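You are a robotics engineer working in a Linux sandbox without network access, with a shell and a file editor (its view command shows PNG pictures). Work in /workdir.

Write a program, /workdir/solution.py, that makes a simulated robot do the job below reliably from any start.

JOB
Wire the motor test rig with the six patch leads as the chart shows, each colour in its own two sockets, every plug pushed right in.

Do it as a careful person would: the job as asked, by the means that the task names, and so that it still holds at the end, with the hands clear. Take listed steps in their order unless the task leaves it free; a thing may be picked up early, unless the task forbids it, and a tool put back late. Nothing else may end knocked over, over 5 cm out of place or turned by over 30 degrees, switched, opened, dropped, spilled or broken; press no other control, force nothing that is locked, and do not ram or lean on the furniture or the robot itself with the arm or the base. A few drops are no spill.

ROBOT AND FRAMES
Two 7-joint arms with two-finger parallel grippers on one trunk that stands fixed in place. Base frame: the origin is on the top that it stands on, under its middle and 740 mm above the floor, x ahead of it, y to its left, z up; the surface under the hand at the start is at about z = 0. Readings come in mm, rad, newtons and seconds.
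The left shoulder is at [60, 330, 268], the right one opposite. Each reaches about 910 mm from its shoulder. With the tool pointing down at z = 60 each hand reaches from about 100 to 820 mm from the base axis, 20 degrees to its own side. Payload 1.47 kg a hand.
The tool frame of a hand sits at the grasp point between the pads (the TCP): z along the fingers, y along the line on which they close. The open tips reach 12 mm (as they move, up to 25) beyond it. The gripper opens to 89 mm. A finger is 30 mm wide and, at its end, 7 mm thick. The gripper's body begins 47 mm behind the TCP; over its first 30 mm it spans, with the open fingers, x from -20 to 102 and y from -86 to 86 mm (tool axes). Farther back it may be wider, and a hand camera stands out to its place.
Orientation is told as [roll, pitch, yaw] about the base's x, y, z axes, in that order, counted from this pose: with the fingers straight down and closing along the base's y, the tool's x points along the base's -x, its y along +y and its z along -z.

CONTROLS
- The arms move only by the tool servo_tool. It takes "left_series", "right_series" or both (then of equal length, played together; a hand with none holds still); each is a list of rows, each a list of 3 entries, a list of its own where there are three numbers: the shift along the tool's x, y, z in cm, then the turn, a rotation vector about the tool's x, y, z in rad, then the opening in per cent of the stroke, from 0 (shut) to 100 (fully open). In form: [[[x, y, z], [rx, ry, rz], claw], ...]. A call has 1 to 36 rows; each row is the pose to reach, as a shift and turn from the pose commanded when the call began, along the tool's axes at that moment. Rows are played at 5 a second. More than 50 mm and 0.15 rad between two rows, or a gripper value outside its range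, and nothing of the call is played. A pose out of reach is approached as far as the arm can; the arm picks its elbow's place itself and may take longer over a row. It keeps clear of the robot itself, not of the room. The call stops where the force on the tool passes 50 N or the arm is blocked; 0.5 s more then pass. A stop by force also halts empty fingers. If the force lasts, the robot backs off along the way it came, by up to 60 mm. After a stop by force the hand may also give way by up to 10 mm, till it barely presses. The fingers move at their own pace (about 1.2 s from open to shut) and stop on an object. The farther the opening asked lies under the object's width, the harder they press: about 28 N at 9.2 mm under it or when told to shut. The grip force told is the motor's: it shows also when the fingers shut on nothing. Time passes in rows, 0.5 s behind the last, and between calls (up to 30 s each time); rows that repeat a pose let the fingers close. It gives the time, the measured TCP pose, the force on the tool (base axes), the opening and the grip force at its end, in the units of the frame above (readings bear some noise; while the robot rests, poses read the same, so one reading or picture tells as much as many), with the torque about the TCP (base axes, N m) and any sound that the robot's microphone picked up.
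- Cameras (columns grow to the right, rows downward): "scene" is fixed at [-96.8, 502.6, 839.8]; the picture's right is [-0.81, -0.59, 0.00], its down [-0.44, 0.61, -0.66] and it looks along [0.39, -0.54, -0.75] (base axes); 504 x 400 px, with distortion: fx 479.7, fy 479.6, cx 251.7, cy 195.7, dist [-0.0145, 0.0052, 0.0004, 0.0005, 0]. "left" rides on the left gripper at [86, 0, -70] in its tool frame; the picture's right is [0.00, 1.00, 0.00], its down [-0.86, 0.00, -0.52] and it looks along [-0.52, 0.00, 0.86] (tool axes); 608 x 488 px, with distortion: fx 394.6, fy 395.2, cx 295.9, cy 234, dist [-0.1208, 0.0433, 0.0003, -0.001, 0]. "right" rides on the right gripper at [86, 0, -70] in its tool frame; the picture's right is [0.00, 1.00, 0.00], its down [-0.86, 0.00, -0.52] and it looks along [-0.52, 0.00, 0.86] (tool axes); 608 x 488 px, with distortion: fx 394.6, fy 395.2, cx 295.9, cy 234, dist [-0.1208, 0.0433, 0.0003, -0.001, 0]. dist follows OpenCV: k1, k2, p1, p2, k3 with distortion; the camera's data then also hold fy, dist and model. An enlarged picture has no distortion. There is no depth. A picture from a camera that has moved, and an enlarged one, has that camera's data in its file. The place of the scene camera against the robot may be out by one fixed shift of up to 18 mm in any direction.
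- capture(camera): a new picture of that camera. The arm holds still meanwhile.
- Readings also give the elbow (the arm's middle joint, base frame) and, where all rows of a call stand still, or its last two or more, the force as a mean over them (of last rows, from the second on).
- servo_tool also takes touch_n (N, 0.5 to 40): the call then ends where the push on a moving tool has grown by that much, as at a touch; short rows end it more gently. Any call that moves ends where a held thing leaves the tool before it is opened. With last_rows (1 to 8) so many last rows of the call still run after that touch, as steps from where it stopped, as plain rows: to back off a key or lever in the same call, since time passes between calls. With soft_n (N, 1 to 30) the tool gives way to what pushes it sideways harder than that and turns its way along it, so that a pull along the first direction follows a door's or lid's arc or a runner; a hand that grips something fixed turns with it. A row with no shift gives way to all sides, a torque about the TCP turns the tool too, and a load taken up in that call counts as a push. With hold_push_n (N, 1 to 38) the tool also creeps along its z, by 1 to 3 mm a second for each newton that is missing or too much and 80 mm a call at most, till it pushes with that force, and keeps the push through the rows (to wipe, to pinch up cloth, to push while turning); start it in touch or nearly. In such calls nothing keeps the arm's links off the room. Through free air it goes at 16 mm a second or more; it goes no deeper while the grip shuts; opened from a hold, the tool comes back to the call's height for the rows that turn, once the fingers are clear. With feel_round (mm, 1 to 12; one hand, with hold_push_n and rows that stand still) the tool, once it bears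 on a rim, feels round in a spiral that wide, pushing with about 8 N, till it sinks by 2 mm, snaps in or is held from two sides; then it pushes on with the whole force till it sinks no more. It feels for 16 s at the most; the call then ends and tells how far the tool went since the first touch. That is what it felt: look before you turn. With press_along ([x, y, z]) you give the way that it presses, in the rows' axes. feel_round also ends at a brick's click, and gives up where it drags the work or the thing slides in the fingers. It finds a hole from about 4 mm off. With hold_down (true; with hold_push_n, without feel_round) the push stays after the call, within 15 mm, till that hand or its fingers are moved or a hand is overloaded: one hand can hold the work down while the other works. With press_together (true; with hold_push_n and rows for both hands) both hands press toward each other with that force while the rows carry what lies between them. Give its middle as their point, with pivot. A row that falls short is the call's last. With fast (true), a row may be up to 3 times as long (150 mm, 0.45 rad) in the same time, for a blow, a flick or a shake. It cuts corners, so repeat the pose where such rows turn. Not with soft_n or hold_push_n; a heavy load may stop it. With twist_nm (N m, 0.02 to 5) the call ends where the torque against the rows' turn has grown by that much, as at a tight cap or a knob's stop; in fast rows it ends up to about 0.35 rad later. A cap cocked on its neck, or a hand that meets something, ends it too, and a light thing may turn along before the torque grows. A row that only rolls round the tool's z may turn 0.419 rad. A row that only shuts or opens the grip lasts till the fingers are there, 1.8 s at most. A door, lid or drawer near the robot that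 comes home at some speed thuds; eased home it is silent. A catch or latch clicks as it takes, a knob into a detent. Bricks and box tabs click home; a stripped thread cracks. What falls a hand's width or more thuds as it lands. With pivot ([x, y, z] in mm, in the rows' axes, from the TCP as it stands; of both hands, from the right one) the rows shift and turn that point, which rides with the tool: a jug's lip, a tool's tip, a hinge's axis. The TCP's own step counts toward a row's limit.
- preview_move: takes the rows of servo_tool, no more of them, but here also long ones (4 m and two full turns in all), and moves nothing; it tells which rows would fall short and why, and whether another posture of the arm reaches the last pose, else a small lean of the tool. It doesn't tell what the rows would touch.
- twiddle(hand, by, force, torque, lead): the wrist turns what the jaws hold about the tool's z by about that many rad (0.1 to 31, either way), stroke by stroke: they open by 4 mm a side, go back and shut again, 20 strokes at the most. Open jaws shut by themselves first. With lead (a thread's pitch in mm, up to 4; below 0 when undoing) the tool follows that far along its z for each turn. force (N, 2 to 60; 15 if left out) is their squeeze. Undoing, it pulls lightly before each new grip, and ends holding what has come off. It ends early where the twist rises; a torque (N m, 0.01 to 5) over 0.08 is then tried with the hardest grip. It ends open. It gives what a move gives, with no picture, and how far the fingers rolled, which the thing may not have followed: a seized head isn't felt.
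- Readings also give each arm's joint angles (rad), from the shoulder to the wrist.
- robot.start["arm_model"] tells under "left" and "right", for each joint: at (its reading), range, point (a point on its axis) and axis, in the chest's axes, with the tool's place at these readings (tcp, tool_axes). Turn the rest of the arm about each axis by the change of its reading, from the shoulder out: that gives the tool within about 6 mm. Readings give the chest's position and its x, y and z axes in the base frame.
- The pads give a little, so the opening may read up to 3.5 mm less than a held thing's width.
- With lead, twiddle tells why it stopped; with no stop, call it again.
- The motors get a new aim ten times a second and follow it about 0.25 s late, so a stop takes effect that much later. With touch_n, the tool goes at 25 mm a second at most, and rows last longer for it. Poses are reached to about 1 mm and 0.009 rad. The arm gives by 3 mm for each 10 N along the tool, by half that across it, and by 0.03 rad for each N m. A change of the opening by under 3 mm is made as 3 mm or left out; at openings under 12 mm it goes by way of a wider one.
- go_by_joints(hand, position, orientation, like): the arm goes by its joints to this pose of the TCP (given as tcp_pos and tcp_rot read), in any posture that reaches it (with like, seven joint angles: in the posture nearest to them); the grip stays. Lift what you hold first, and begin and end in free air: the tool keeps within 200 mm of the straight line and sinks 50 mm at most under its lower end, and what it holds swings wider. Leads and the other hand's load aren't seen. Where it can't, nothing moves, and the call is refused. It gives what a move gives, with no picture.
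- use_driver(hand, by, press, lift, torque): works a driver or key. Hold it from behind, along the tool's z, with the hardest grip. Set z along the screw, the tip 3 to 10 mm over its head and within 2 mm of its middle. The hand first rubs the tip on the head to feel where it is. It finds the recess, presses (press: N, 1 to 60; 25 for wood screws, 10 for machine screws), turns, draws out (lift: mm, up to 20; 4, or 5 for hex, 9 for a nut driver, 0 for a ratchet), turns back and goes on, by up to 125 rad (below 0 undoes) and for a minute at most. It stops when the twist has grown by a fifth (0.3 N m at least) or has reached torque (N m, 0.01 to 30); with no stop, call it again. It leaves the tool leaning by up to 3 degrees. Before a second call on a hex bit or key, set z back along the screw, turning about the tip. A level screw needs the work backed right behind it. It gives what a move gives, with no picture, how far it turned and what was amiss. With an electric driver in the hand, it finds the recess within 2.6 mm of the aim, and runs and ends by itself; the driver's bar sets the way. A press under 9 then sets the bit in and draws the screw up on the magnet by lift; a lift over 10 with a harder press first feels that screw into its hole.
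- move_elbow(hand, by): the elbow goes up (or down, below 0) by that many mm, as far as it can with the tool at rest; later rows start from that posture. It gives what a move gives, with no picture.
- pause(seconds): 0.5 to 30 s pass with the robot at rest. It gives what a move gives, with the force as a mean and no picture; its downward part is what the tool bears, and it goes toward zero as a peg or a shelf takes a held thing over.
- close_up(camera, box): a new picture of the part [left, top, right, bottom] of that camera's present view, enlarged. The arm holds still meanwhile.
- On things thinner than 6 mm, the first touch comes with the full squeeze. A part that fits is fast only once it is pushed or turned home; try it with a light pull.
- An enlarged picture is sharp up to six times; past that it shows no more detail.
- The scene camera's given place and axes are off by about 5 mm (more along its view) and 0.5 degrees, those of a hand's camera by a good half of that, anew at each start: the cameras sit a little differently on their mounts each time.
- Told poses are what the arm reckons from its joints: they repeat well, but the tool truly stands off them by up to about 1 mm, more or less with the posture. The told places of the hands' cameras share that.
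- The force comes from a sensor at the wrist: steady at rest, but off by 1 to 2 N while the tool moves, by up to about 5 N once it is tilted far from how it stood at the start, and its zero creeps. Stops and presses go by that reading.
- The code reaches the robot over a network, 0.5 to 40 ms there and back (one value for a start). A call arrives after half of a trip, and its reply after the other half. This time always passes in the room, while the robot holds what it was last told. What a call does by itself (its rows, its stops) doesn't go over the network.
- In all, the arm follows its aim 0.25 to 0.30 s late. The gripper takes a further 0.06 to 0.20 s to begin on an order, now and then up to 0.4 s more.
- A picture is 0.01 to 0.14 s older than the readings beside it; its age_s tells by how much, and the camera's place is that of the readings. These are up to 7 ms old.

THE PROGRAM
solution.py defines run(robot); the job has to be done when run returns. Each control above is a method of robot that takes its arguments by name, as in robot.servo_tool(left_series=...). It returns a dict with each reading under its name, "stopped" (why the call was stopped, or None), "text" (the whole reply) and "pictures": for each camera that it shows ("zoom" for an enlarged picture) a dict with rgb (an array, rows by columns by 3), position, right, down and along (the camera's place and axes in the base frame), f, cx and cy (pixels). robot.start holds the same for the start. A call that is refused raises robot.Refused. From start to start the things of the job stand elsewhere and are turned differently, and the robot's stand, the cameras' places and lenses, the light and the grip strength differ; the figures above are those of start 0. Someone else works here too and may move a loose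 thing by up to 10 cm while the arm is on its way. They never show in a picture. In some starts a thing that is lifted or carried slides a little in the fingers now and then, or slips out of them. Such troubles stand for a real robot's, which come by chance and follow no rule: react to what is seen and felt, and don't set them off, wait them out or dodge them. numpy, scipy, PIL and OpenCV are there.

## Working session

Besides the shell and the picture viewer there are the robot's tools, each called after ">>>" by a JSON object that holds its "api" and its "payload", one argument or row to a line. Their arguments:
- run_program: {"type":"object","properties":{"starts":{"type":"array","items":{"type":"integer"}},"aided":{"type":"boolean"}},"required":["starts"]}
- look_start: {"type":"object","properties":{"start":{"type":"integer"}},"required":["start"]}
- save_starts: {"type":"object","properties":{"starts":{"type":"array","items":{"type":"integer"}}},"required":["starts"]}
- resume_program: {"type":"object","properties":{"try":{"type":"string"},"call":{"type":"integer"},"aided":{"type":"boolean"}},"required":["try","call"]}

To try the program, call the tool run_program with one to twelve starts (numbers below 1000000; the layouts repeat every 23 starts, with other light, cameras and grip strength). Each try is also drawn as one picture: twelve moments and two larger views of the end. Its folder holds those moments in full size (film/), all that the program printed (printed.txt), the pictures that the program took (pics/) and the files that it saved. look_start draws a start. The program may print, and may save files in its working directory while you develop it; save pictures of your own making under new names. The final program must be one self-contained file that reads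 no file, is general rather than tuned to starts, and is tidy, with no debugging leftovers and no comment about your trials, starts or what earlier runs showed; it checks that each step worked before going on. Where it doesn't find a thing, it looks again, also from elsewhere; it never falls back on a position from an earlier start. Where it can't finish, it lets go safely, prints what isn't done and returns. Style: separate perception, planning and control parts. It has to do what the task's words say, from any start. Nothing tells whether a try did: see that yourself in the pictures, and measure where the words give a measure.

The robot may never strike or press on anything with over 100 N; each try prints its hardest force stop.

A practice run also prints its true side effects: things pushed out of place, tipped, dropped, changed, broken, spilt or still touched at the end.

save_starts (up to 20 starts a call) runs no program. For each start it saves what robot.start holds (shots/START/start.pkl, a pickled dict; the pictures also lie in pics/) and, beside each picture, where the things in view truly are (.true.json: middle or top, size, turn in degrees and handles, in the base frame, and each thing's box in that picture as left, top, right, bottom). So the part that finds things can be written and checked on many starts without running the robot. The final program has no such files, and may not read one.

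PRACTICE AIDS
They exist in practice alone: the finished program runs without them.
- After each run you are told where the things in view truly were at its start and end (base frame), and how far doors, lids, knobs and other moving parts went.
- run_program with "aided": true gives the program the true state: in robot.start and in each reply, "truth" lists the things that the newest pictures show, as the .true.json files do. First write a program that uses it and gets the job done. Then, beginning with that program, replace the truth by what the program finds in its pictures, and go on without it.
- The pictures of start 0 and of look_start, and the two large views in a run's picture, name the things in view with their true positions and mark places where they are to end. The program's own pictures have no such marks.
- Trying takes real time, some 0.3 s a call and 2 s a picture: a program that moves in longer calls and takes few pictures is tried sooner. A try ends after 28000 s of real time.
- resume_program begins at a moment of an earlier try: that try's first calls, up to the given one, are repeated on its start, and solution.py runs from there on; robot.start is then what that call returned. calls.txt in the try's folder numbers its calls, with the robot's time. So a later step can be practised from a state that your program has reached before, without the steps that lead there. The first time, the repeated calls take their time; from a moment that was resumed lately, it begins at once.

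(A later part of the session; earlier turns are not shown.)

View /workdir/runs/031_start0/film.png

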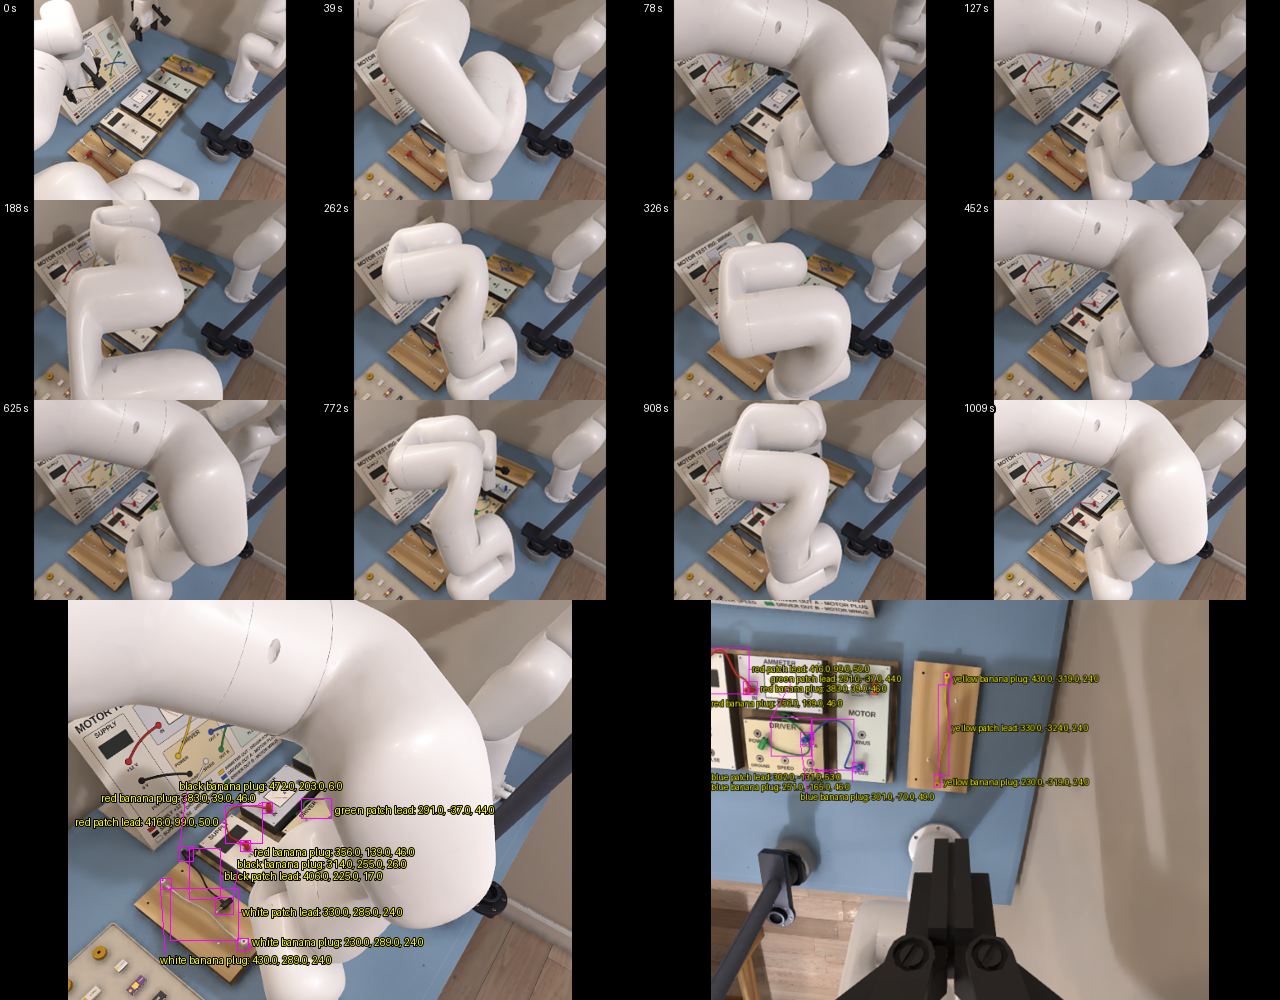

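```bash
cd /workdir; cat src/a_station.py; sed -n 1,200p src/g_arm.py
```

```text
# ======================================================================
# The workstation, in the rig's own frame (origin on the table under the rig's middle)
# ======================================================================

PANEL_Z, RACK_Z, BOARD_Z = 42.0, 20.0, 10.0
SOCKETS = {
    "PULSE": (-78, 154), "0 V": (-28, 154), "+12 V": (22, 154),
    "GROUND": (-82, 52), "SPEED": (-82, 0), "OUT B": (-82, -52), "POWER": (-32, 52), "OUT A": (-32, -52),
    "IN": (50, 52), "OUT": (50, -52), "PLUS": (-78, -154), "MINUS": (-18, -154),
}
SOCKET_POINTS = lifted(np.array(list(SOCKETS.values())), PANEL_Z)
RING_RADIUS = 7.5

# Blocks that stand on the table: x from, x to, y from, y to, height.
MODULES = [(-111, 111, 105, 203, PANEL_Z), (-111, -5, -79, 79, PANEL_Z),
           (14, 111, -79, 79, PANEL_Z), (-111, 111, -203, -105, PANEL_Z)]
RACKS = [(-124, 124, 242, 366, RACK_Z), (-124, 124, -366, -242, RACK_Z)]
BOARD = (-120, 120, -213, 213, BOARD_Z)
MOTOR = (53, 89, -188, -118, 78)
TRAY = (-135, 145, 400, 600, 26)
NEIGHBOURS = [(-150, 160, 600, 1500, 90), (160, 420, 380, 1500, 270)]
SURFACES = np.array(MODULES + RACKS + [BOARD, MOTOR], float)
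BLOCKS = np.array(MODULES + RACKS + [BOARD, MOTOR, TRAY] + NEIGHBOURS, float)
SIDE_WALL_Y, BACK_WALL_X = -520.0, 410.0
TABLE_EDGE_X = -20.0  # in the base frame


def within(block, xy, margin=0.0):
    return ((xy[..., 0] > block[0] - margin) & (xy[..., 0] < block[1] + margin)
            & (xy[..., 1] > block[2] - margin) & (xy[..., 1] < block[3] + margin))


class Rig:
    """Where the rig stands in the base frame."""

    def __init__(self, x, y, yaw):
        self.place = np.array([x, y, yaw], float)
        self.origin, self.axes = np.array([x, y, 0.0]), turn(yaw * UP)
        self.sockets = dict(zip(SOCKETS, self.to_base(SOCKET_POINTS)))

    def to_base(self, points):
        return np.asarray(points, float) @ self.axes.T + self.origin

    def to_local(self, points):
        return (np.asarray(points, float) - self.origin) @ self.axes

    def height(self, points, margin=0.0):
        """Height of the highest surface within `margin` of each point."""
        local = self.to_local(lifted(points, 0.0))
        return np.max([within(block, local, margin) * block[4] for block in SURFACES], 0)

# ======================================================================
# Planning: the arms' kinematics and the room round them
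# ======================================================================

CAMERA_PLACE = np.array([86.0, 0.0, -70.0])
CAMERA_AXES = np.column_stack([[0, 1, 0], unit([-0.856, 0, -0.517]), unit([-0.517, 0, 0.856])])
FINGER_HALF_WIDTH, FINGER_THICKNESS = 15.0, 7.0


def finger_reach(opening):
    """How far the finger ends stand beyond the TCP."""
    return float(np.interp(opening, [0, 12, 25, 53, 89], [24.2, 24.8, 24.6, 21.7, 11.8]))


def hand_boxes(opening):
    """The gripper as boxes in the tool's axes: x from, x to, y from, y to, z from, z to."""
    gap, end = opening / 2, finger_reach(opening)
    finger = [(-15, 15, gap, gap + FINGER_THICKNESS, end - 39, end),
              (-8, 8, gap, gap + 13.5, end - 39, end - 9),
              (-14, 14, gap + 3, gap + 19, -47, end - 39),
              (-7, 7, gap + 15, gap + 32, -47, end - 48),
              (-7, 7, gap + 30, 0.68 * gap + 56, -62, -36)]
    mirrored = [(x0, x1, -y1, -y0, z0, z1) for x0, x1, y0, y1, z0, z1 in finger]
    body = [(-22, 31, -54, 54, -77, -47), (-36, 37, -54, 54, -160, -77), (-56, -30, -30, 30, -121, -83),
            (74, 97, -13, 13, -88, -65), (85, 109, -13, 13, -100, -78)]
    return np.array(finger + mirrored + body, float)


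def hand_points(opening, spacing=12.0):
    """Points along the edges and end faces of the gripper's boxes."""
    points = []
    for box in hand_boxes(opening):
        size = spacing * (1.0 if box[5] > -45 else 2.0)
        ticks = [np.linspace(box[2 * i], box[2 * i + 1], int(np.ceil((box[2 * i + 1] - box[2 * i]) / size)) + 1)
                 for i in range(3)]
        inside = grid(*ticks)
        faces = (inside == box[0::2]) | (inside == box[1::2])
        points.append(inside[(faces.sum(1) >= 2) | (inside[:, 2] == box[5])])
    return np.vstack(points)


class Kinematics:
    """One arm's joints, for many postures at once."""

    def __init__(self, start, hand):
        model, chest = start["arm_model"][hand], np.array(start["chest position"], float)
        axes = np.array(start["chest axes"], float)
        self.rest, self.limits = np.array(model["at"]), np.array(model["range"])
        self.points, self.axes = np.array(model["point"]) @ axes + chest, unit(np.array(model["axis"]) @ axes)
        self.tcp, self.tool = np.array(model["tcp"]) @ axes + chest, (np.array(model["tool_axes"]) @ axes).T
        self.crosses = [np.cross(np.eye(3), axis) for axis in self.axes]
        self.shoulder, self.sense = self.points[0], np.sign(self.axes[0, 2])

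    def forward(self, joints):
        """TCPs, tool frames, and a point on and the direction of each joint's axis."""
        frame, shift = np.tile(np.eye(3), (len(joints), 1, 1)), np.zeros((len(joints), 3))
        points, axes = np.empty((2, len(joints), 7, 3))
        change = (joints - self.rest)[..., None, None]
        for i, cross in enumerate(self.crosses):
            points[:, i], axes[:, i] = frame @ self.points[i] + shift, frame @ self.axes[i]
            frame = frame @ (np.eye(3) + np.sin(change[:, i]) * cross + (1 - np.cos(change[:, i])) * (cross @ cross))
            shift = points[:, i] - frame @ self.points[i]
        return frame @ self.tcp + shift, frame @ self.tool, points, axes

    def approach(self, joints, poses, rounds):
        """Least joint motion toward the poses, as the servo makes it; and the error before the last round."""
        frames = frames_of(poses)
        for _ in range(rounds):
            tcp, tool, points, axes = self.forward(joints)
            error = np.hstack([(poses[..., :3] - tcp) / 300,
                               Rotation.from_matrix(frames @ tool.swapaxes(1, 2)).as_rotvec()])
            rates = np.concatenate([np.cross(axes, tcp[:, None] - points) / 300, axes], -1)
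            change = (rates @ np.linalg.solve(rates.swapaxes(1, 2) @ rates + 1e-3 * np.eye(6), error[..., None]))[..., 0]
            joints = joints + change * np.minimum(1, 0.6 / (np.abs(change).max(1, keepdims=True) + 1e-9))
        return joints, np.linalg.norm(error, axis=1)

    def postures(self, poses, present):
        """Various postures that reach the poses, and the number of the pose that each belongs to."""
        seeds = np.array([(-swivel, 0.1, swivel, 1.9, wrist, 1.1, 0.0)
                          for swivel in (-1.4, -0.7, 0.0, 0.7, 1.4) for wrist in (-1.5, 0.0, 1.5)])
        bearing = heading(poses[:, :3] - 250 * frames_of(poses)[:, :, 2] - self.shoulder)
        joints = seeds + (self.sense * bearing)[:, None, None] * np.eye(7)[0]
        joints = np.concatenate([joints, np.tile(present, (len(poses), 1, 1))], 1)
        numbers = np.repeat(np.arange(len(poses)), joints.shape[1])
        joints, wanted = joints.reshape(-1, 7), poses[numbers]
        spin = Rotation.from_matrix(self.forward(joints)[1].swapaxes(1, 2) @ frames_of(wanted)).as_quat()
        joints[:, 6] += self.sense * 2 * np.arctan2(spin[:, 2], spin[:, 3])
        joints, error = self.approach(joints, wanted, 12)
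        joints[:, 0::2] = wrap(joints[:, 0::2])
        good = (error < 0.003) & (self.joint_margin(joints) > 0)
        joints, numbers = joints[good], numbers[good]
        _, first = np.unique(np.c_[numbers, np.round(joints / 0.35)], axis=0, return_index=True)
        return joints[first], numbers[first]

    def joint_margin(self, joints):
        """Distance from the joints' limits, a stretched elbow and an upper arm laid far back, as mm."""
        free = np.minimum(joints - self.limits[:, 0], self.limits[:, 1] - joints).min(-1)
        return 250 * (np.minimum.reduce([free, joints[..., 3] - 0.45, joints[..., 1] + 1.35]) - 0.04)

    LINK_RADII = np.array([66, 66, 62, 56, 60, 62, 58, 56, 56, 50, 48, 50, 58, 50, 46, 62, 54, 30, 24, 34, 34], float)
    HAND_SPHERES = np.array([(0, 0, -110), (0, 0, -55), (90, 0, -82), (0, 0, 2), (0, 50, -18), (0, -50, -18)], float)
    UPPER_ARM, FOREARM, WRIST_AND_HAND, HAND = slice(0, 5), slice(8, 10), slice(11, 21), slice(15, 21)

    def spheres(self, joints):
        """Centres of the spheres that stand for the links, their side housings and the hand."""
        tcp, tool, points, axes = self.forward(joints)
        shoulder, upper, elbow, wrist, flange = (points[:, i] for i in (0, 2, 3, 4, 6))
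        rise, forearm = upper - shoulder, axes[:, 4] * ((elbow - wrist) * axes[:, 4]).sum(-1, keepdims=True)
        links = [shoulder, shoulder + 65 * axes[:, 1], shoulder + 0.3 * rise + 55 * axes[:, 1],
                 shoulder + 0.45 * rise, shoulder + 0.8 * rise, elbow + 18 * axes[:, 3], elbow - 55 * axes[:, 3],
                 wrist + 0.8 * forearm - 55 * axes[:, 3], wrist + 0.78 * forearm, wrist + 0.55 * forearm,
                 wrist + 0.3 * forearm - 20 * axes[:, 5], wrist - 55 * axes[:, 5], wrist,
                 flange - 105 * tool[:, :, 2], flange - 35 * tool[:, :, 2]]
        return np.concatenate([np.stack(links, 1), self.HAND_SPHERES @ tool.swapaxes(1, 2) + tcp[:, None]], 1)


def segment_distance(points, a, b):
    along = np.clip((points - a) @ (b - a) / ((b - a) @ (b - a) + 1e-9), 0, 1)
    return np.linalg.norm(points - a - along[..., None] * (b - a), axis=-1)


class Room:
    """Clearances from the furniture and from the robot itself; `joints` holds both arms' present postures."""

    POST = [((0, 0, 0), (0, 0, 70), 52), ((55, 0, 90), (-90, 0, 90), 40),
            ((-24, 0, 100), (-165, 0, 720), 24), ((-165, 0, 720), (-60, 0, 980), 60)]
    LEAD_HEIGHT = 25.0

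    def __init__(self, rig, kinematics, joints):
        self.rig, self.kinematics, self.joints = rig, kinematics, joints
        self.chart = Chart(rig.to_base([135.0, 0.0, 0.0]), rig.place[2], half_width=290.0)
        self.columns = {hand: [(lifted(k.shoulder, 0), k.shoulder, 50), (lifted(k.shoulder, -50),) * 2 + (82,)]
                        for hand, k in kinematics.items()}

    def with_posture(self, hand, joints):
        """The room as it would be with one arm in another posture."""
        room = copy.copy(self)
        room.joints = {**self.joints, hand: joints}
        return room

    def furniture_distance(self, points):
        """Distance from the table, the blocks on it, the chart and the walls; below zero inside them."""
        local = self.rig.to_local(points)
        x, y, z = local[..., 0], local[..., 1], local[..., 2]
        distance = np.minimum.reduce([z, y - SIDE_WALL_Y, BACK_WALL_X - x, self.chart.distance(points)])
        for x0, x1, y0, y1, top in BLOCKS:
            block = corner_distance(np.maximum(x0 - x, x - x1), np.maximum(y0 - y, y - y1), z - top)
            distance = np.minimum(distance, block)
        return distance

    def stand_distance(self, points, hands=HANDS):
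        """Distance from the robot's post and the arms' columns."""
        capsules = self.POST + [capsule for hand in hands for capsule in self.columns[hand]]
        return np.min([segment_distance(points, np.array(a, float), np.array(b, float)) - r for a, b, r in capsules], 0)

    def is_open_ground(self, eye, point):
        """Whether a point is one where a lead can lie, with neither the chart nor the robot's stand before it."""
        local = self.rig.to_local(point)
        sight = np.linspace(point, eye, 80)
        return bool(not within(TRAY, local) and not within(NEIGHBOURS[0], local) and not within(MOTOR, local, -6)
                    and SIDE_WALL_Y < local[1] and local[0] < BACK_WALL_X and self.stand_distance(sight).min() > 0
                    and not self.chart.hides(eye, point))

    def arm_margin(self, hand, joints, with_hand=False):
        """Least clearance of each posture; the hand counts against what stands on the table only if asked."""
        arm, other = self.kinematics[hand], other_hand(hand)
        centres, radii = arm.spheres(joints), arm.LINK_RADII
        fixed = np.minimum(self.furniture_distance(centres), self.stand_distance(centres, [other]))
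        fixed[:, 8:] = np.minimum(fixed[:, 8:], self.stand_distance(centres[:, 8:], [hand]))
        fixed[:, arm.HAND] += -self.LEAD_HEIGHT if with_hand else np.inf

        def apart(part, others, other_radii):
            squares = ((centres[:, part] ** 2).sum(-1)[:, :, None] + (others ** 2).sum(-1)[:, None]
                       - 2 * centres[:, part] @ others.swapaxes(1, 2))
            return (np.sqrt(np.maximum(squares, 0)) - radii[part, None] - other_radii).min((1, 2))

        return np.minimum.reduce([
            (fixed - radii).min(1), arm.joint_margin(joints),
            apart(arm.WRIST_AND_HAND, centres[:, arm.UPPER_ARM], radii[arm.UPPER_ARM]),
            apart(arm.HAND, centres[:, arm.FOREARM], radii[arm.FOREARM]),
            apart(slice(None), self.kinematics[other].spheres(self.joints[other][None]), radii) - 15])

    def robot_hides(self, hand, joints, eyes, points):
        """For each posture of an arm and its camera's place: which of the points lie behind a part of the robot."""
        arm, other = self.kinematics[hand], other_hand(hand)
        still = list(zip(self.kinematics[other].spheres(self.joints[other][None])[0], arm.LINK_RADII))
        for a, b, radius in self.POST + [column[0] for column in self.columns.values()]:
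            count = int(np.linalg.norm(np.subtract(b, a)) / radius) + 2
            still += [(centre, radius) for centre in np.linspace(a, b, count)]
        centres = np.concatenate([arm.spheres(joints)[:, :12], np.tile([c for c, _ in still], (len(joints), 1, 1))], 1)
        radii = np.r_[arm.LINK_RADII[:12], [r for _, r in still]]
        sights, offsets = points - eyes[:, None], centres - eyes[:, None]
        along = np.clip(unit(sights) @ offsets.swapaxes(1, 2), 0, np.linalg.norm(sights, axis=-1, keepdims=True))
        beside = (offsets ** 2).sum(-1)[:, None] - 2 * along * (unit(sights) @ offsets.swapaxes(1, 2)) + along ** 2
        return (beside < radii ** 2).any(-1)
```

```bash
cd /workdir; cp -r src src_onehand; cat src/a_head.py src/b_view.py src/d_plug.py
```

```text
import copy
import itertools

import cv2
import numpy as np
from scipy import ndimage
from scipy.optimize import least_squares, minimize
from scipy.spatial import cKDTree
from scipy.spatial.transform import Rotation

# ======================================================================
# Geometry helpers
# ======================================================================

HANDS = ("left", "right")
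UP = np.array([0.0, 0.0, 1.0])
TOOL_DOWN = np.diag([-1.0, 1.0, -1.0])


def other_hand(hand):
    return HANDS[hand == "left"]


def unit(v):
    v = np.asarray(v, float)
    return v / (np.linalg.norm(v, axis=-1, keepdims=True) + 1e-12)


def turn(rotvec):
    return Rotation.from_rotvec(rotvec).as_matrix()


def turn_between(a, b):
    """Rotation vector, in the axes of frame a, that takes frame a to frame b."""
    return Rotation.from_matrix(a.swapaxes(-1, -2) @ b).as_rotvec()


def frames_of(poses):
    """Tool frames of poses; a pose is x, y, z, roll, pitch, yaw."""
    angles = np.asarray(poses, float)[..., 3:]
    return Rotation.from_euler("xyz", angles.reshape(-1, 3)).as_matrix().reshape(angles.shape + (3,)) @ TOOL_DOWN


def pose_of(position, frame):
    return np.concatenate([position, Rotation.from_matrix(frame @ TOOL_DOWN).as_euler("xyz")], -1)


def carried(poses, points):
    """Where points that are given in the tool's axes are at each pose."""
    return np.asarray(points, float) @ frames_of(poses).swapaxes(-1, -2) + np.asarray(poses)[..., None, :3]


def pose_with(point, place, angles):
    """The pose of these angles that brings a point of the tool to a place."""
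    place, angles = np.broadcast_arrays(np.asarray(place, float), np.asarray(angles, float))
    return np.concatenate([place - frames_of(np.concatenate([place, angles], -1)) @ point, angles], -1)


def shifted(pose, shift):
    return pose + np.concatenate([shift, np.zeros_like(shift)], -1)


def raised(pose, height):
    return shifted(pose, np.asarray(height, float)[..., None] * UP)


def straight_route(start, goal, step, turn_step=0.12):
    """Evenly spaced poses after `start` up to `goal`, along a straight line and the shortest turn."""
    frame = frames_of(start)
    shift, spin = goal[:3] - start[:3], turn_between(frame, frames_of(goal))
    count = int(np.ceil(max(np.linalg.norm(shift) / step, np.linalg.norm(spin) / turn_step, 1e-6)))
    shares = np.arange(1, count + 1)[:, None] / count
    return pose_of(start[:3] + shares * shift, frame @ turn(shares * spin))


def heading(v):
    return np.arctan2(v[..., 1], v[..., 0])


def level(angle):
    return np.stack([np.cos(angle), np.sin(angle), 0.0 * angle], -1)


def wrap(angle):
    return (angle + np.pi) % (2 * np.pi) - np.pi


def lifted(xy, z):
    xy = np.asarray(xy, float)[..., :2]
    return np.concatenate([xy, np.broadcast_to(np.asarray(z, float)[..., None], xy.shape[:-1] + (1,))], -1)


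def grid(*ticks):
    """All combinations of the ticks, one to a row."""
    return np.stack(np.meshgrid(*ticks, indexing="ij"), -1).reshape(-1, len(ticks)).astype(float)


def sample(image, uv):
    """Bilinear values of an image at pixel places of any shape."""
    flat = np.asarray(uv, np.float32).reshape(-1, 2)
    width = 1024
    padded = np.zeros((-(-len(flat) // width) * width, 2), np.float32)
    padded[:len(flat)] = flat
    out = cv2.remap(image, padded.reshape(-1, width, 2), None, cv2.INTER_LINEAR, borderMode=cv2.BORDER_REPLICATE)
    return out.reshape((-1,) + image.shape[2:])[:len(flat)].reshape(np.shape(uv)[:-1] + image.shape[2:])


def corner_distance(a, b, c):
    """Signed distance from a solid, given the signed distances from three of its faces."""
    outside = np.sqrt(np.maximum(a, 0) ** 2 + np.maximum(b, 0) ** 2 + np.maximum(c, 0) ** 2)
    return outside + np.minimum(np.maximum(np.maximum(a, b), c), 0)

# ======================================================================
# Perception: pictures
# ======================================================================

def told_place(picture):
    axes = np.column_stack([picture["right"], picture["down"], picture["along"]])
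    return np.asarray(picture["position"], float), Rotation.from_matrix(axes).as_matrix()


class View:
    """A picture with its camera; `place` is the camera's position and axes where they are known better than told."""

    def __init__(self, picture, place=None):
        self.rgb = picture["rgb"]
        self.size = np.array(self.rgb.shape[1::-1])
        self.focal = np.array([picture["f"], picture.get("fy", picture["f"])])
        self.centre = np.array([picture["cx"], picture["cy"]])
        self.dist = picture.get("dist")
        self.position, self.axes = place or told_place(picture)

    def _distort(self, xy):
        if self.dist is None:
            return xy
        k1, k2, p1, p2, k3 = self.dist
        x, y = xy[..., 0], xy[..., 1]
        r2 = np.minimum(x * x + y * y, 2.0)
        gain = 1 + r2 * (k1 + r2 * (k2 + r2 * k3))
        return np.stack([x * gain + 2 * p1 * x * y + p2 * (r2 + 2 * x * x),
                         y * gain + p1 * (r2 + 2 * y * y) + 2 * p2 * x * y], -1)

    def project(self, points):
        local = (np.asarray(points, float) - self.position) @ self.axes
        return self._distort(local[..., :2] / np.maximum(local[..., 2:], 1.0)) * self.focal + self.centre

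    def rays(self, uv):
        seen = (np.asarray(uv, float) - self.centre) / self.focal
        xy = seen.copy()
        for _ in range(0 if self.dist is None else 8):
            xy += seen - self._distort(xy)
        return unit(lifted(xy, 1.0) @ self.axes.T)

    def on_plane(self, uv, z):
        rays = self.rays(uv)
        return self.position + rays * ((z - self.position[2]) / rays[..., 2])[..., None]

    def contains(self, uv, margin=0.0):
        return np.all((uv >= margin) & (uv <= self.size - 1 - margin), -1)

    def px_per_mm(self, point):
        return self.focal[0] / ((np.asarray(point) - self.position) @ self.axes[:, 2])


# ======================================================================
# Perception: the pose of a plug, from its outline
# ======================================================================
# A plug's frame sits where the boot meets the axis: x along the boot, z along the pin.

BODY_RADIUS, BODY_TOP, BODY_FOOT, FACE_RADIUS = 6.0, -15.0, 9.0, 5.2
BODY_MIDDLE = (BODY_TOP + BODY_FOOT) / 2
PIN_RADIUS, PIN_TIP = 1.85, 25.0
BOOT_END = 16.0
CABLE_RADIUS = 1.6
BODY, HEAD, FOOT, BOOT, PIN, DOT, FACE = range(7)
WIDE_REACHES, FINE_REACHES = (2.5, 2.5, 2.0, 2.0, 1.6, 1.6), (1.2, 0.9, 0.7, 0.5, 0.5)


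class Plug:
    def __init__(self, origin, frame, score=0.0, evidence=0.0, slides=None):
        self.origin, self.frame, self.score, self.evidence = np.asarray(origin, float), frame, score, evidence
        self.slides = slides
        self.boot, self.pin = frame[:, 0], frame[:, 2]
        self.tip = self.origin + PIN_TIP * self.pin
        self.boot_end = self.origin + BOOT_END * self.boot
        self.top = self.origin + BODY_TOP * self.pin
        self.middle = self.origin + BODY_MIDDLE * self.pin
        self.tilt = float(np.arccos(np.clip(-self.pin[2], -1, 1)))

    def moved(self, shift):
        return Plug(self.origin + shift, self.frame, self.score, self.evidence, self.slides)

    def seen_from(self, pose):
        """The plug in the axes of the tool at a pose."""
        frame = frames_of(pose)
        return Plug((self.origin - pose[:3]) @ frame, frame.T @ self.frame, self.score)

    def carried_to(self, pose):
        """A plug that is given in the tool's axes, with the tool at a pose."""
        return Plug(carried(pose, self.origin[None])[0], frames_of(pose) @ self.frame, self.score)

    def skin(self):
        """Points on the rims of the body and at the pin's tip."""
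        rim = BODY_RADIUS * level(np.arange(24) * np.pi / 12)
        points = np.vstack([rim + (BODY_TOP + 0.7) * UP, rim + (BODY_FOOT - 0.7) * UP, rim / 4 + (PIN_TIP - 1) * UP])
        return points @ self.frame.T + self.origin


def seated_plug(socket, boot):
    """A plug that is right home in a socket, with its boot at about this heading."""
    boot = level(boot)
    return Plug(socket + BODY_FOOT * UP, np.c_[boot, np.cross(-UP, boot), -UP])


def _passes_cylinder(points, rays, axis, radius, low, high):
    """Whether the lines through the points cut a finite cylinder round a frame axis."""
    across = [i for i in range(3) if i != axis]
    p, d = points[..., across], rays[..., across]
    dd = (d * d).sum(-1) + 1e-9
    middle = -(p * d).sum(-1) / dd
    room = middle ** 2 - ((p * p).sum(-1) - radius ** 2) / dd
    centre = points[..., axis] + middle * rays[..., axis]
    reach = np.sqrt(np.maximum(room, 0)) * np.abs(rays[..., axis])
    return (room > 0) & (centre + reach > low) & (centre - reach < high)


def plug_outline(eyes, step):
    """Outline points, their outward normals, lengths and parts, for camera places in the plug's frame."""
    eyes = eyes[:, None, :]
    pieces = []

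    def sides(part, axis, low, high, radii):
        along = np.linspace(low, high, max(2, int((high - low) / step) + 1))
        direction = np.eye(3)[axis]
        spine = along[:, None] * direction
        normal = np.cross(direction, unit(spine - eyes))
        length = np.linalg.norm(normal, axis=-1) * (high - low) / len(along)
        radius = np.linspace(*radii, len(along))[:, None]
        for sign in (1, -1):
            pieces.append((spine + sign * radius * unit(normal), sign * unit(normal), length, part))

    def rim(part, z, outward, radius, bevel):
        angles = np.linspace(0, 2 * np.pi, max(8, int(2 * np.pi * radius / step)), endpoint=False)
        radial = np.stack([np.cos(angles), np.sin(angles), 0 * angles], -1)
        spine = (radius - bevel) * radial + (z - outward * bevel) * UP
        sight = unit(spine - eyes)
        normal = np.cross(np.cross(UP, radial), sight)
        length = np.linalg.norm(normal, axis=-1) * 2 * np.pi * radius / len(angles)
        normal = unit(normal) * np.sign((normal * (radial + 1e-3 * outward * UP)).sum(-1))[..., None]
        facing = sight[..., 2] * outward < -0.25
        outer = normal[..., 2] * outward > 0
        shown = {DOT: facing, FACE: facing & ~(outer & (np.abs(normal[..., 2]) > 0.05))}.get(part, outer)
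        pieces.append((spine + 0.85 * bevel * normal, normal, length * shown, part))

    sides(BODY, 2, BODY_TOP + 1.5, BODY_FOOT - 1.5, (BODY_RADIUS, BODY_RADIUS))
    rim(HEAD, BODY_TOP, -1, BODY_RADIUS, 1.0)
    rim(FOOT, BODY_FOOT, 1, BODY_RADIUS, 1.0)
    sides(BOOT, 0, 7.0, BOOT_END - 0.5, (3.1, 2.35))
    sides(PIN, 2, BODY_FOOT + 1.0, PIN_TIP - 2.5, (PIN_RADIUS, PIN_RADIUS))
    rim(PIN, PIN_TIP, 1, 1.6, 1.0)
    rim(DOT, BODY_TOP, -1, 2.0, 0.0)
    rim(FACE, BODY_TOP, -1, FACE_RADIUS, 0.0)

    points, normals, lengths = (np.concatenate([p[i] for p in pieces], 1) for i in range(3))
    parts = np.concatenate([np.full(p[0].shape[1], p[3]) for p in pieces])
    rays = unit(points - eyes)
    on_body = _passes_cylinder(points, rays, 2, BODY_RADIUS, BODY_TOP, BODY_FOOT)
    on_boot = _passes_cylinder(points, rays, 0, 3.2, 4.0, BOOT_END)
    on_head = _passes_cylinder(points, rays, 2, BODY_RADIUS + 0.35, BODY_TOP + 1, BODY_TOP + 2)
    from_above = rays[..., 2] > 0
    hidden = np.select([parts <= HEAD, parts == FOOT, parts == BOOT, parts == PIN],
                       [on_boot, on_boot | (on_head & from_above), on_body, on_body & from_above], False)
    return points, normals, lengths * ~hidden, parts


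def edge_channels(rgb):
    """Log brightness and two log colour ratios: steps in them don't depend on the light."""
    log = np.log(rgb.astype(np.float32) + 12.0)
    r, g, b = log[..., 0], log[..., 1], log[..., 2]
    return np.dstack([(r + g + b) / 3, 2.0 * (r - g), 1.5 * ((r + g) / 2 - b)])


class PlugFitter:
    """Lays the plug's outline over one or more views; `possible` tells for each where the plug's colour may be."""

    DIRECTIONS = 8
    INSIDE = np.vstack([grid([-2.5, 2.5], [-2.5, 2.5], [-11, -3, 5]), grid([9, 12, 15], [0], [0])])

    def __init__(self, views, possible, near):
        self.views, self.possible = views, possible
        self.scales = [v.px_per_mm(near) for v in views]
        self.channels = [cv2.GaussianBlur(edge_channels(v.rgb), (0, 0), max(0.7, 0.08 * s))
                         for v, s in zip(views, self.scales)]
        self._edge_maps = {}

    def edge_map(self, i, slack):
        """Edge strength for each direction, spread over `slack` mm, and the map's scale."""
        if (i, slack) not in self._edge_maps:
            shrink = min(1.0, 4.0 / self.scales[i])
            small = cv2.resize(self.channels[i], None, fx=shrink, fy=shrink, interpolation=cv2.INTER_AREA)
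            du, dv = cv2.Scharr(small, -1, 1, 0) / 16, cv2.Scharr(small, -1, 0, 1) / 16
            uu, vv, uv = (du * du).sum(-1), (dv * dv).sum(-1), (du * dv).sum(-1)
            angle = 0.5 * np.arctan2(2 * uv, uu - vv)
            strength = np.sqrt(uu + vv)
            strength = strength ** 2 / (strength ** 2 + 0.12 ** 2)
            radius = slack * self.scales[i] * shrink
            disc = cv2.getStructuringElement(cv2.MORPH_ELLIPSE, (2 * int(radius * 0.7) + 1,) * 2)
            maps = [cv2.GaussianBlur(cv2.dilate((strength * np.cos(angle - a) ** 12).astype(np.float32), disc),
                                     (0, 0), 0.5 * radius)
                    for a in np.arange(self.DIRECTIONS) * np.pi / self.DIRECTIONS]
            self._edge_maps[i, slack] = np.array(maps), shrink
        return self._edge_maps[i, slack]

    def outline(self, view, origins, frames, step):
        eyes = np.einsum("nji,nj->ni", frames, view.position - origins)
        points, normals, lengths, parts = plug_outline(eyes, step)
        points = points @ frames.transpose(0, 2, 1) + origins[:, None]
        uv = view.project(points)
        outward = view.project(points + 0.1 * normals @ frames.transpose(0, 2, 1)) - uv
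        return points, uv, unit(outward), lengths * self.telling(points, parts), parts

    def telling(self, points, parts):
        """Which of the outline's points are to be relied on."""
        return parts != FACE

    def colour_share(self, origins, frames):
        """How much of the body and boot has the plug's colour, for many poses."""
        points = self.INSIDE @ frames.transpose(0, 2, 1) + origins[:, None]
        return np.mean([sample(image, view.project(points)).mean(1) for view, image in zip(self.views, self.possible)], 0)

    def rough_scores(self, origins, frames, slack):
        """Mean edge strength along the outline for many poses."""
        total = np.zeros(len(origins))
        for i, view in enumerate(self.views):
            maps, shrink = self.edge_map(i, slack)
            for a in range(0, len(origins), 2000):
                _, uv, normal, lengths, _ = self.outline(view, origins[a:a + 2000], frames[a:a + 2000], 3.5)
                k = np.round(np.arctan2(normal[..., 1], normal[..., 0]) * self.DIRECTIONS / np.pi).astype(int)
                u = np.clip((uv[..., 0] + 0.5) * shrink, 0, maps.shape[2] - 1).astype(int)
                v = np.clip((uv[..., 1] + 0.5) * shrink, 0, maps.shape[1] - 1).astype(int)
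                found = maps[k % self.DIRECTIONS, v, u] * view.contains(uv)
                total[a:a + 2000] += (found * lengths).sum(1) / (lengths.sum(1) + 20)
        return total / len(self.views)

    def nearest_edges(self, i, uv, normal, reach):
        """For each outline point, the offset in mm of the best edge across it, and its strength."""
        offsets = np.linspace(-reach, reach, 25)
        scale = self.scales[i]
        places = uv[:, None] + offsets[:, None] * scale * normal[:, None]
        half = max(1.0, 0.15 * scale) * normal[:, None]
        step = np.linalg.norm(sample(self.channels[i], places + half) - sample(self.channels[i], places - half), axis=-1)
        merit = np.sqrt(step) * (1 - 0.35 * (offsets / reach) ** 2)
        merit[:, 1:-1] *= (step[:, 1:-1] >= step[:, :-2]) & (step[:, 1:-1] >= step[:, 2:])
        best = merit[:, 1:-1].argmax(1) + 1
        rows = np.arange(len(uv))
        strength = step[rows, best] * (merit[rows, best] > 0)
        return offsets[best], strength ** 2 / (strength ** 2 + 0.07 ** 2)

    def refine(self, origin, frame, prior=None, reaches=WIDE_REACHES + FINE_REACHES):
        """Gauss-Newton steps toward the edges; each view may slide a little. `prior` maps a pose to extra residuals."""
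        count = len(self.views)
        slides = np.zeros((count, 2))
        for reach in reaches:
            rows, gaps = [0.8 * np.eye(6 + 2 * count)[6:]], [-0.8 * slides.ravel()]
            for i, view in enumerate(self.views):
                points, uv, normal, lengths = (a[0] for a in self.outline(view, origin[None], frame[None], 1.0)[:4])
                offset, strength = self.nearest_edges(i, uv + slides[i] * self.scales[i], normal, reach)
                root = np.sqrt(lengths * strength * view.contains(uv, 2) / (1 + (offset / (0.45 * reach)) ** 2))
                shift = np.stack([((view.project(points + 0.1 * e) - uv) * normal).sum(-1) for e in np.eye(3)], -1)
                shift /= 0.1 * self.scales[i]
                rates = [shift, np.cross(points - origin, shift) / 15, np.kron(np.eye(count)[i], normal)]
                rows.append(np.hstack(rates) * root[:, None])
                gaps.append(offset * root)
            if prior is not None:
                now = prior(origin, frame)
                moved = [prior(origin + e[:3], turn(e[3:6] / 15) @ frame) for e in 0.1 * np.eye(6 + 2 * count)]
                rows.append((np.array(moved) - now).T / 0.1)
                gaps.append(-now)
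            jacobian, gap = np.vstack(rows), np.concatenate(gaps)
            change = np.linalg.solve(jacobian.T @ jacobian + 0.03 * np.eye(6 + 2 * count), jacobian.T @ gap)
            origin, frame = origin + change[:3], turn(change[3:6] / 15) @ frame
            slides += change[6:].reshape(-1, 2)
        return self.judged(origin[None], frame[None], slides)[0]

    def judged(self, origins, frames, slides):
        """Plugs with the share of their outline that lies on edges as score, and with all that speaks for them."""
        matched, whole, boot = np.zeros((3, len(origins)))
        for i, view in enumerate(self.views):
            _, uv, normal, lengths, parts = self.outline(view, origins, frames, 1.0)
            uv += slides[i] * self.scales[i]
            tolerance = max(0.35, 1.0 / self.scales[i])
            offset, strength = self.nearest_edges(i, uv.reshape(-1, 2), normal.reshape(-1, 2), 3 * tolerance)
            good = (strength * np.exp(-0.5 * (offset / tolerance) ** 2)).reshape(lengths.shape) * view.contains(uv, 2)
            matched += (good * lengths).sum(1)
            whole += lengths.sum(1)
            inward = sample(self.possible[i], uv - 0.9 * self.scales[i] * normal)
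            boot += ((inward - 0.6) * lengths * (parts == BOOT)).sum(1)
        matched *= 0.4 + 0.6 * self.colour_share(origins, frames)
        evidence = (matched - 0.42 * whole + boot - 1.5 * (slides ** 2).sum()) / len(self.views)
        return [Plug(*values, slides) for values in zip(origins, frames, matched / (whole + 10 * len(slides)), evidence)]

    def best_twin(self, plug, prior=None):
        """The best of the poses that share the plug's body: spun about its axis, or end over end."""
        spins = plug.frame @ turn(np.arange(24)[:, None] * np.pi / 12 * UP)
        for frames in (spins, spins * [1, -1, -1]):
            twins = self.judged(plug.middle - BODY_MIDDLE * frames[:, :, 2], frames, plug.slides)
            twin = max(twins, key=lambda p: p.evidence)
            plug = max(plug, self.refine(twin.origin, twin.frame, prior), key=lambda p: p.evidence)
        return plug

    def best_of(self, origins, frames, slack, tries, prior=None):
        """Refines the best few, mutually different, of many poses and returns the winner."""
        shares = self.colour_share(origins, frames)
        kept = np.argsort(-shares)[:3000]
        origins, frames = origins[kept], frames[kept]
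        scores = self.rough_scores(origins, frames, slack) * (0.4 + 0.6 * shares[kept])
        marks = np.hstack([origins + PIN_TIP * frames[:, :, 2], origins + BOOT_END * frames[:, :, 0]])
        plugs = []
        for _ in range(tries):
            k = scores.argmax()
            plugs.append(self.refine(origins[k], frames[k], prior=prior))
            scores[np.linalg.norm(marks - marks[k], axis=1) < 7.0] = -1
        return max(plugs, key=lambda p: p.evidence)
```

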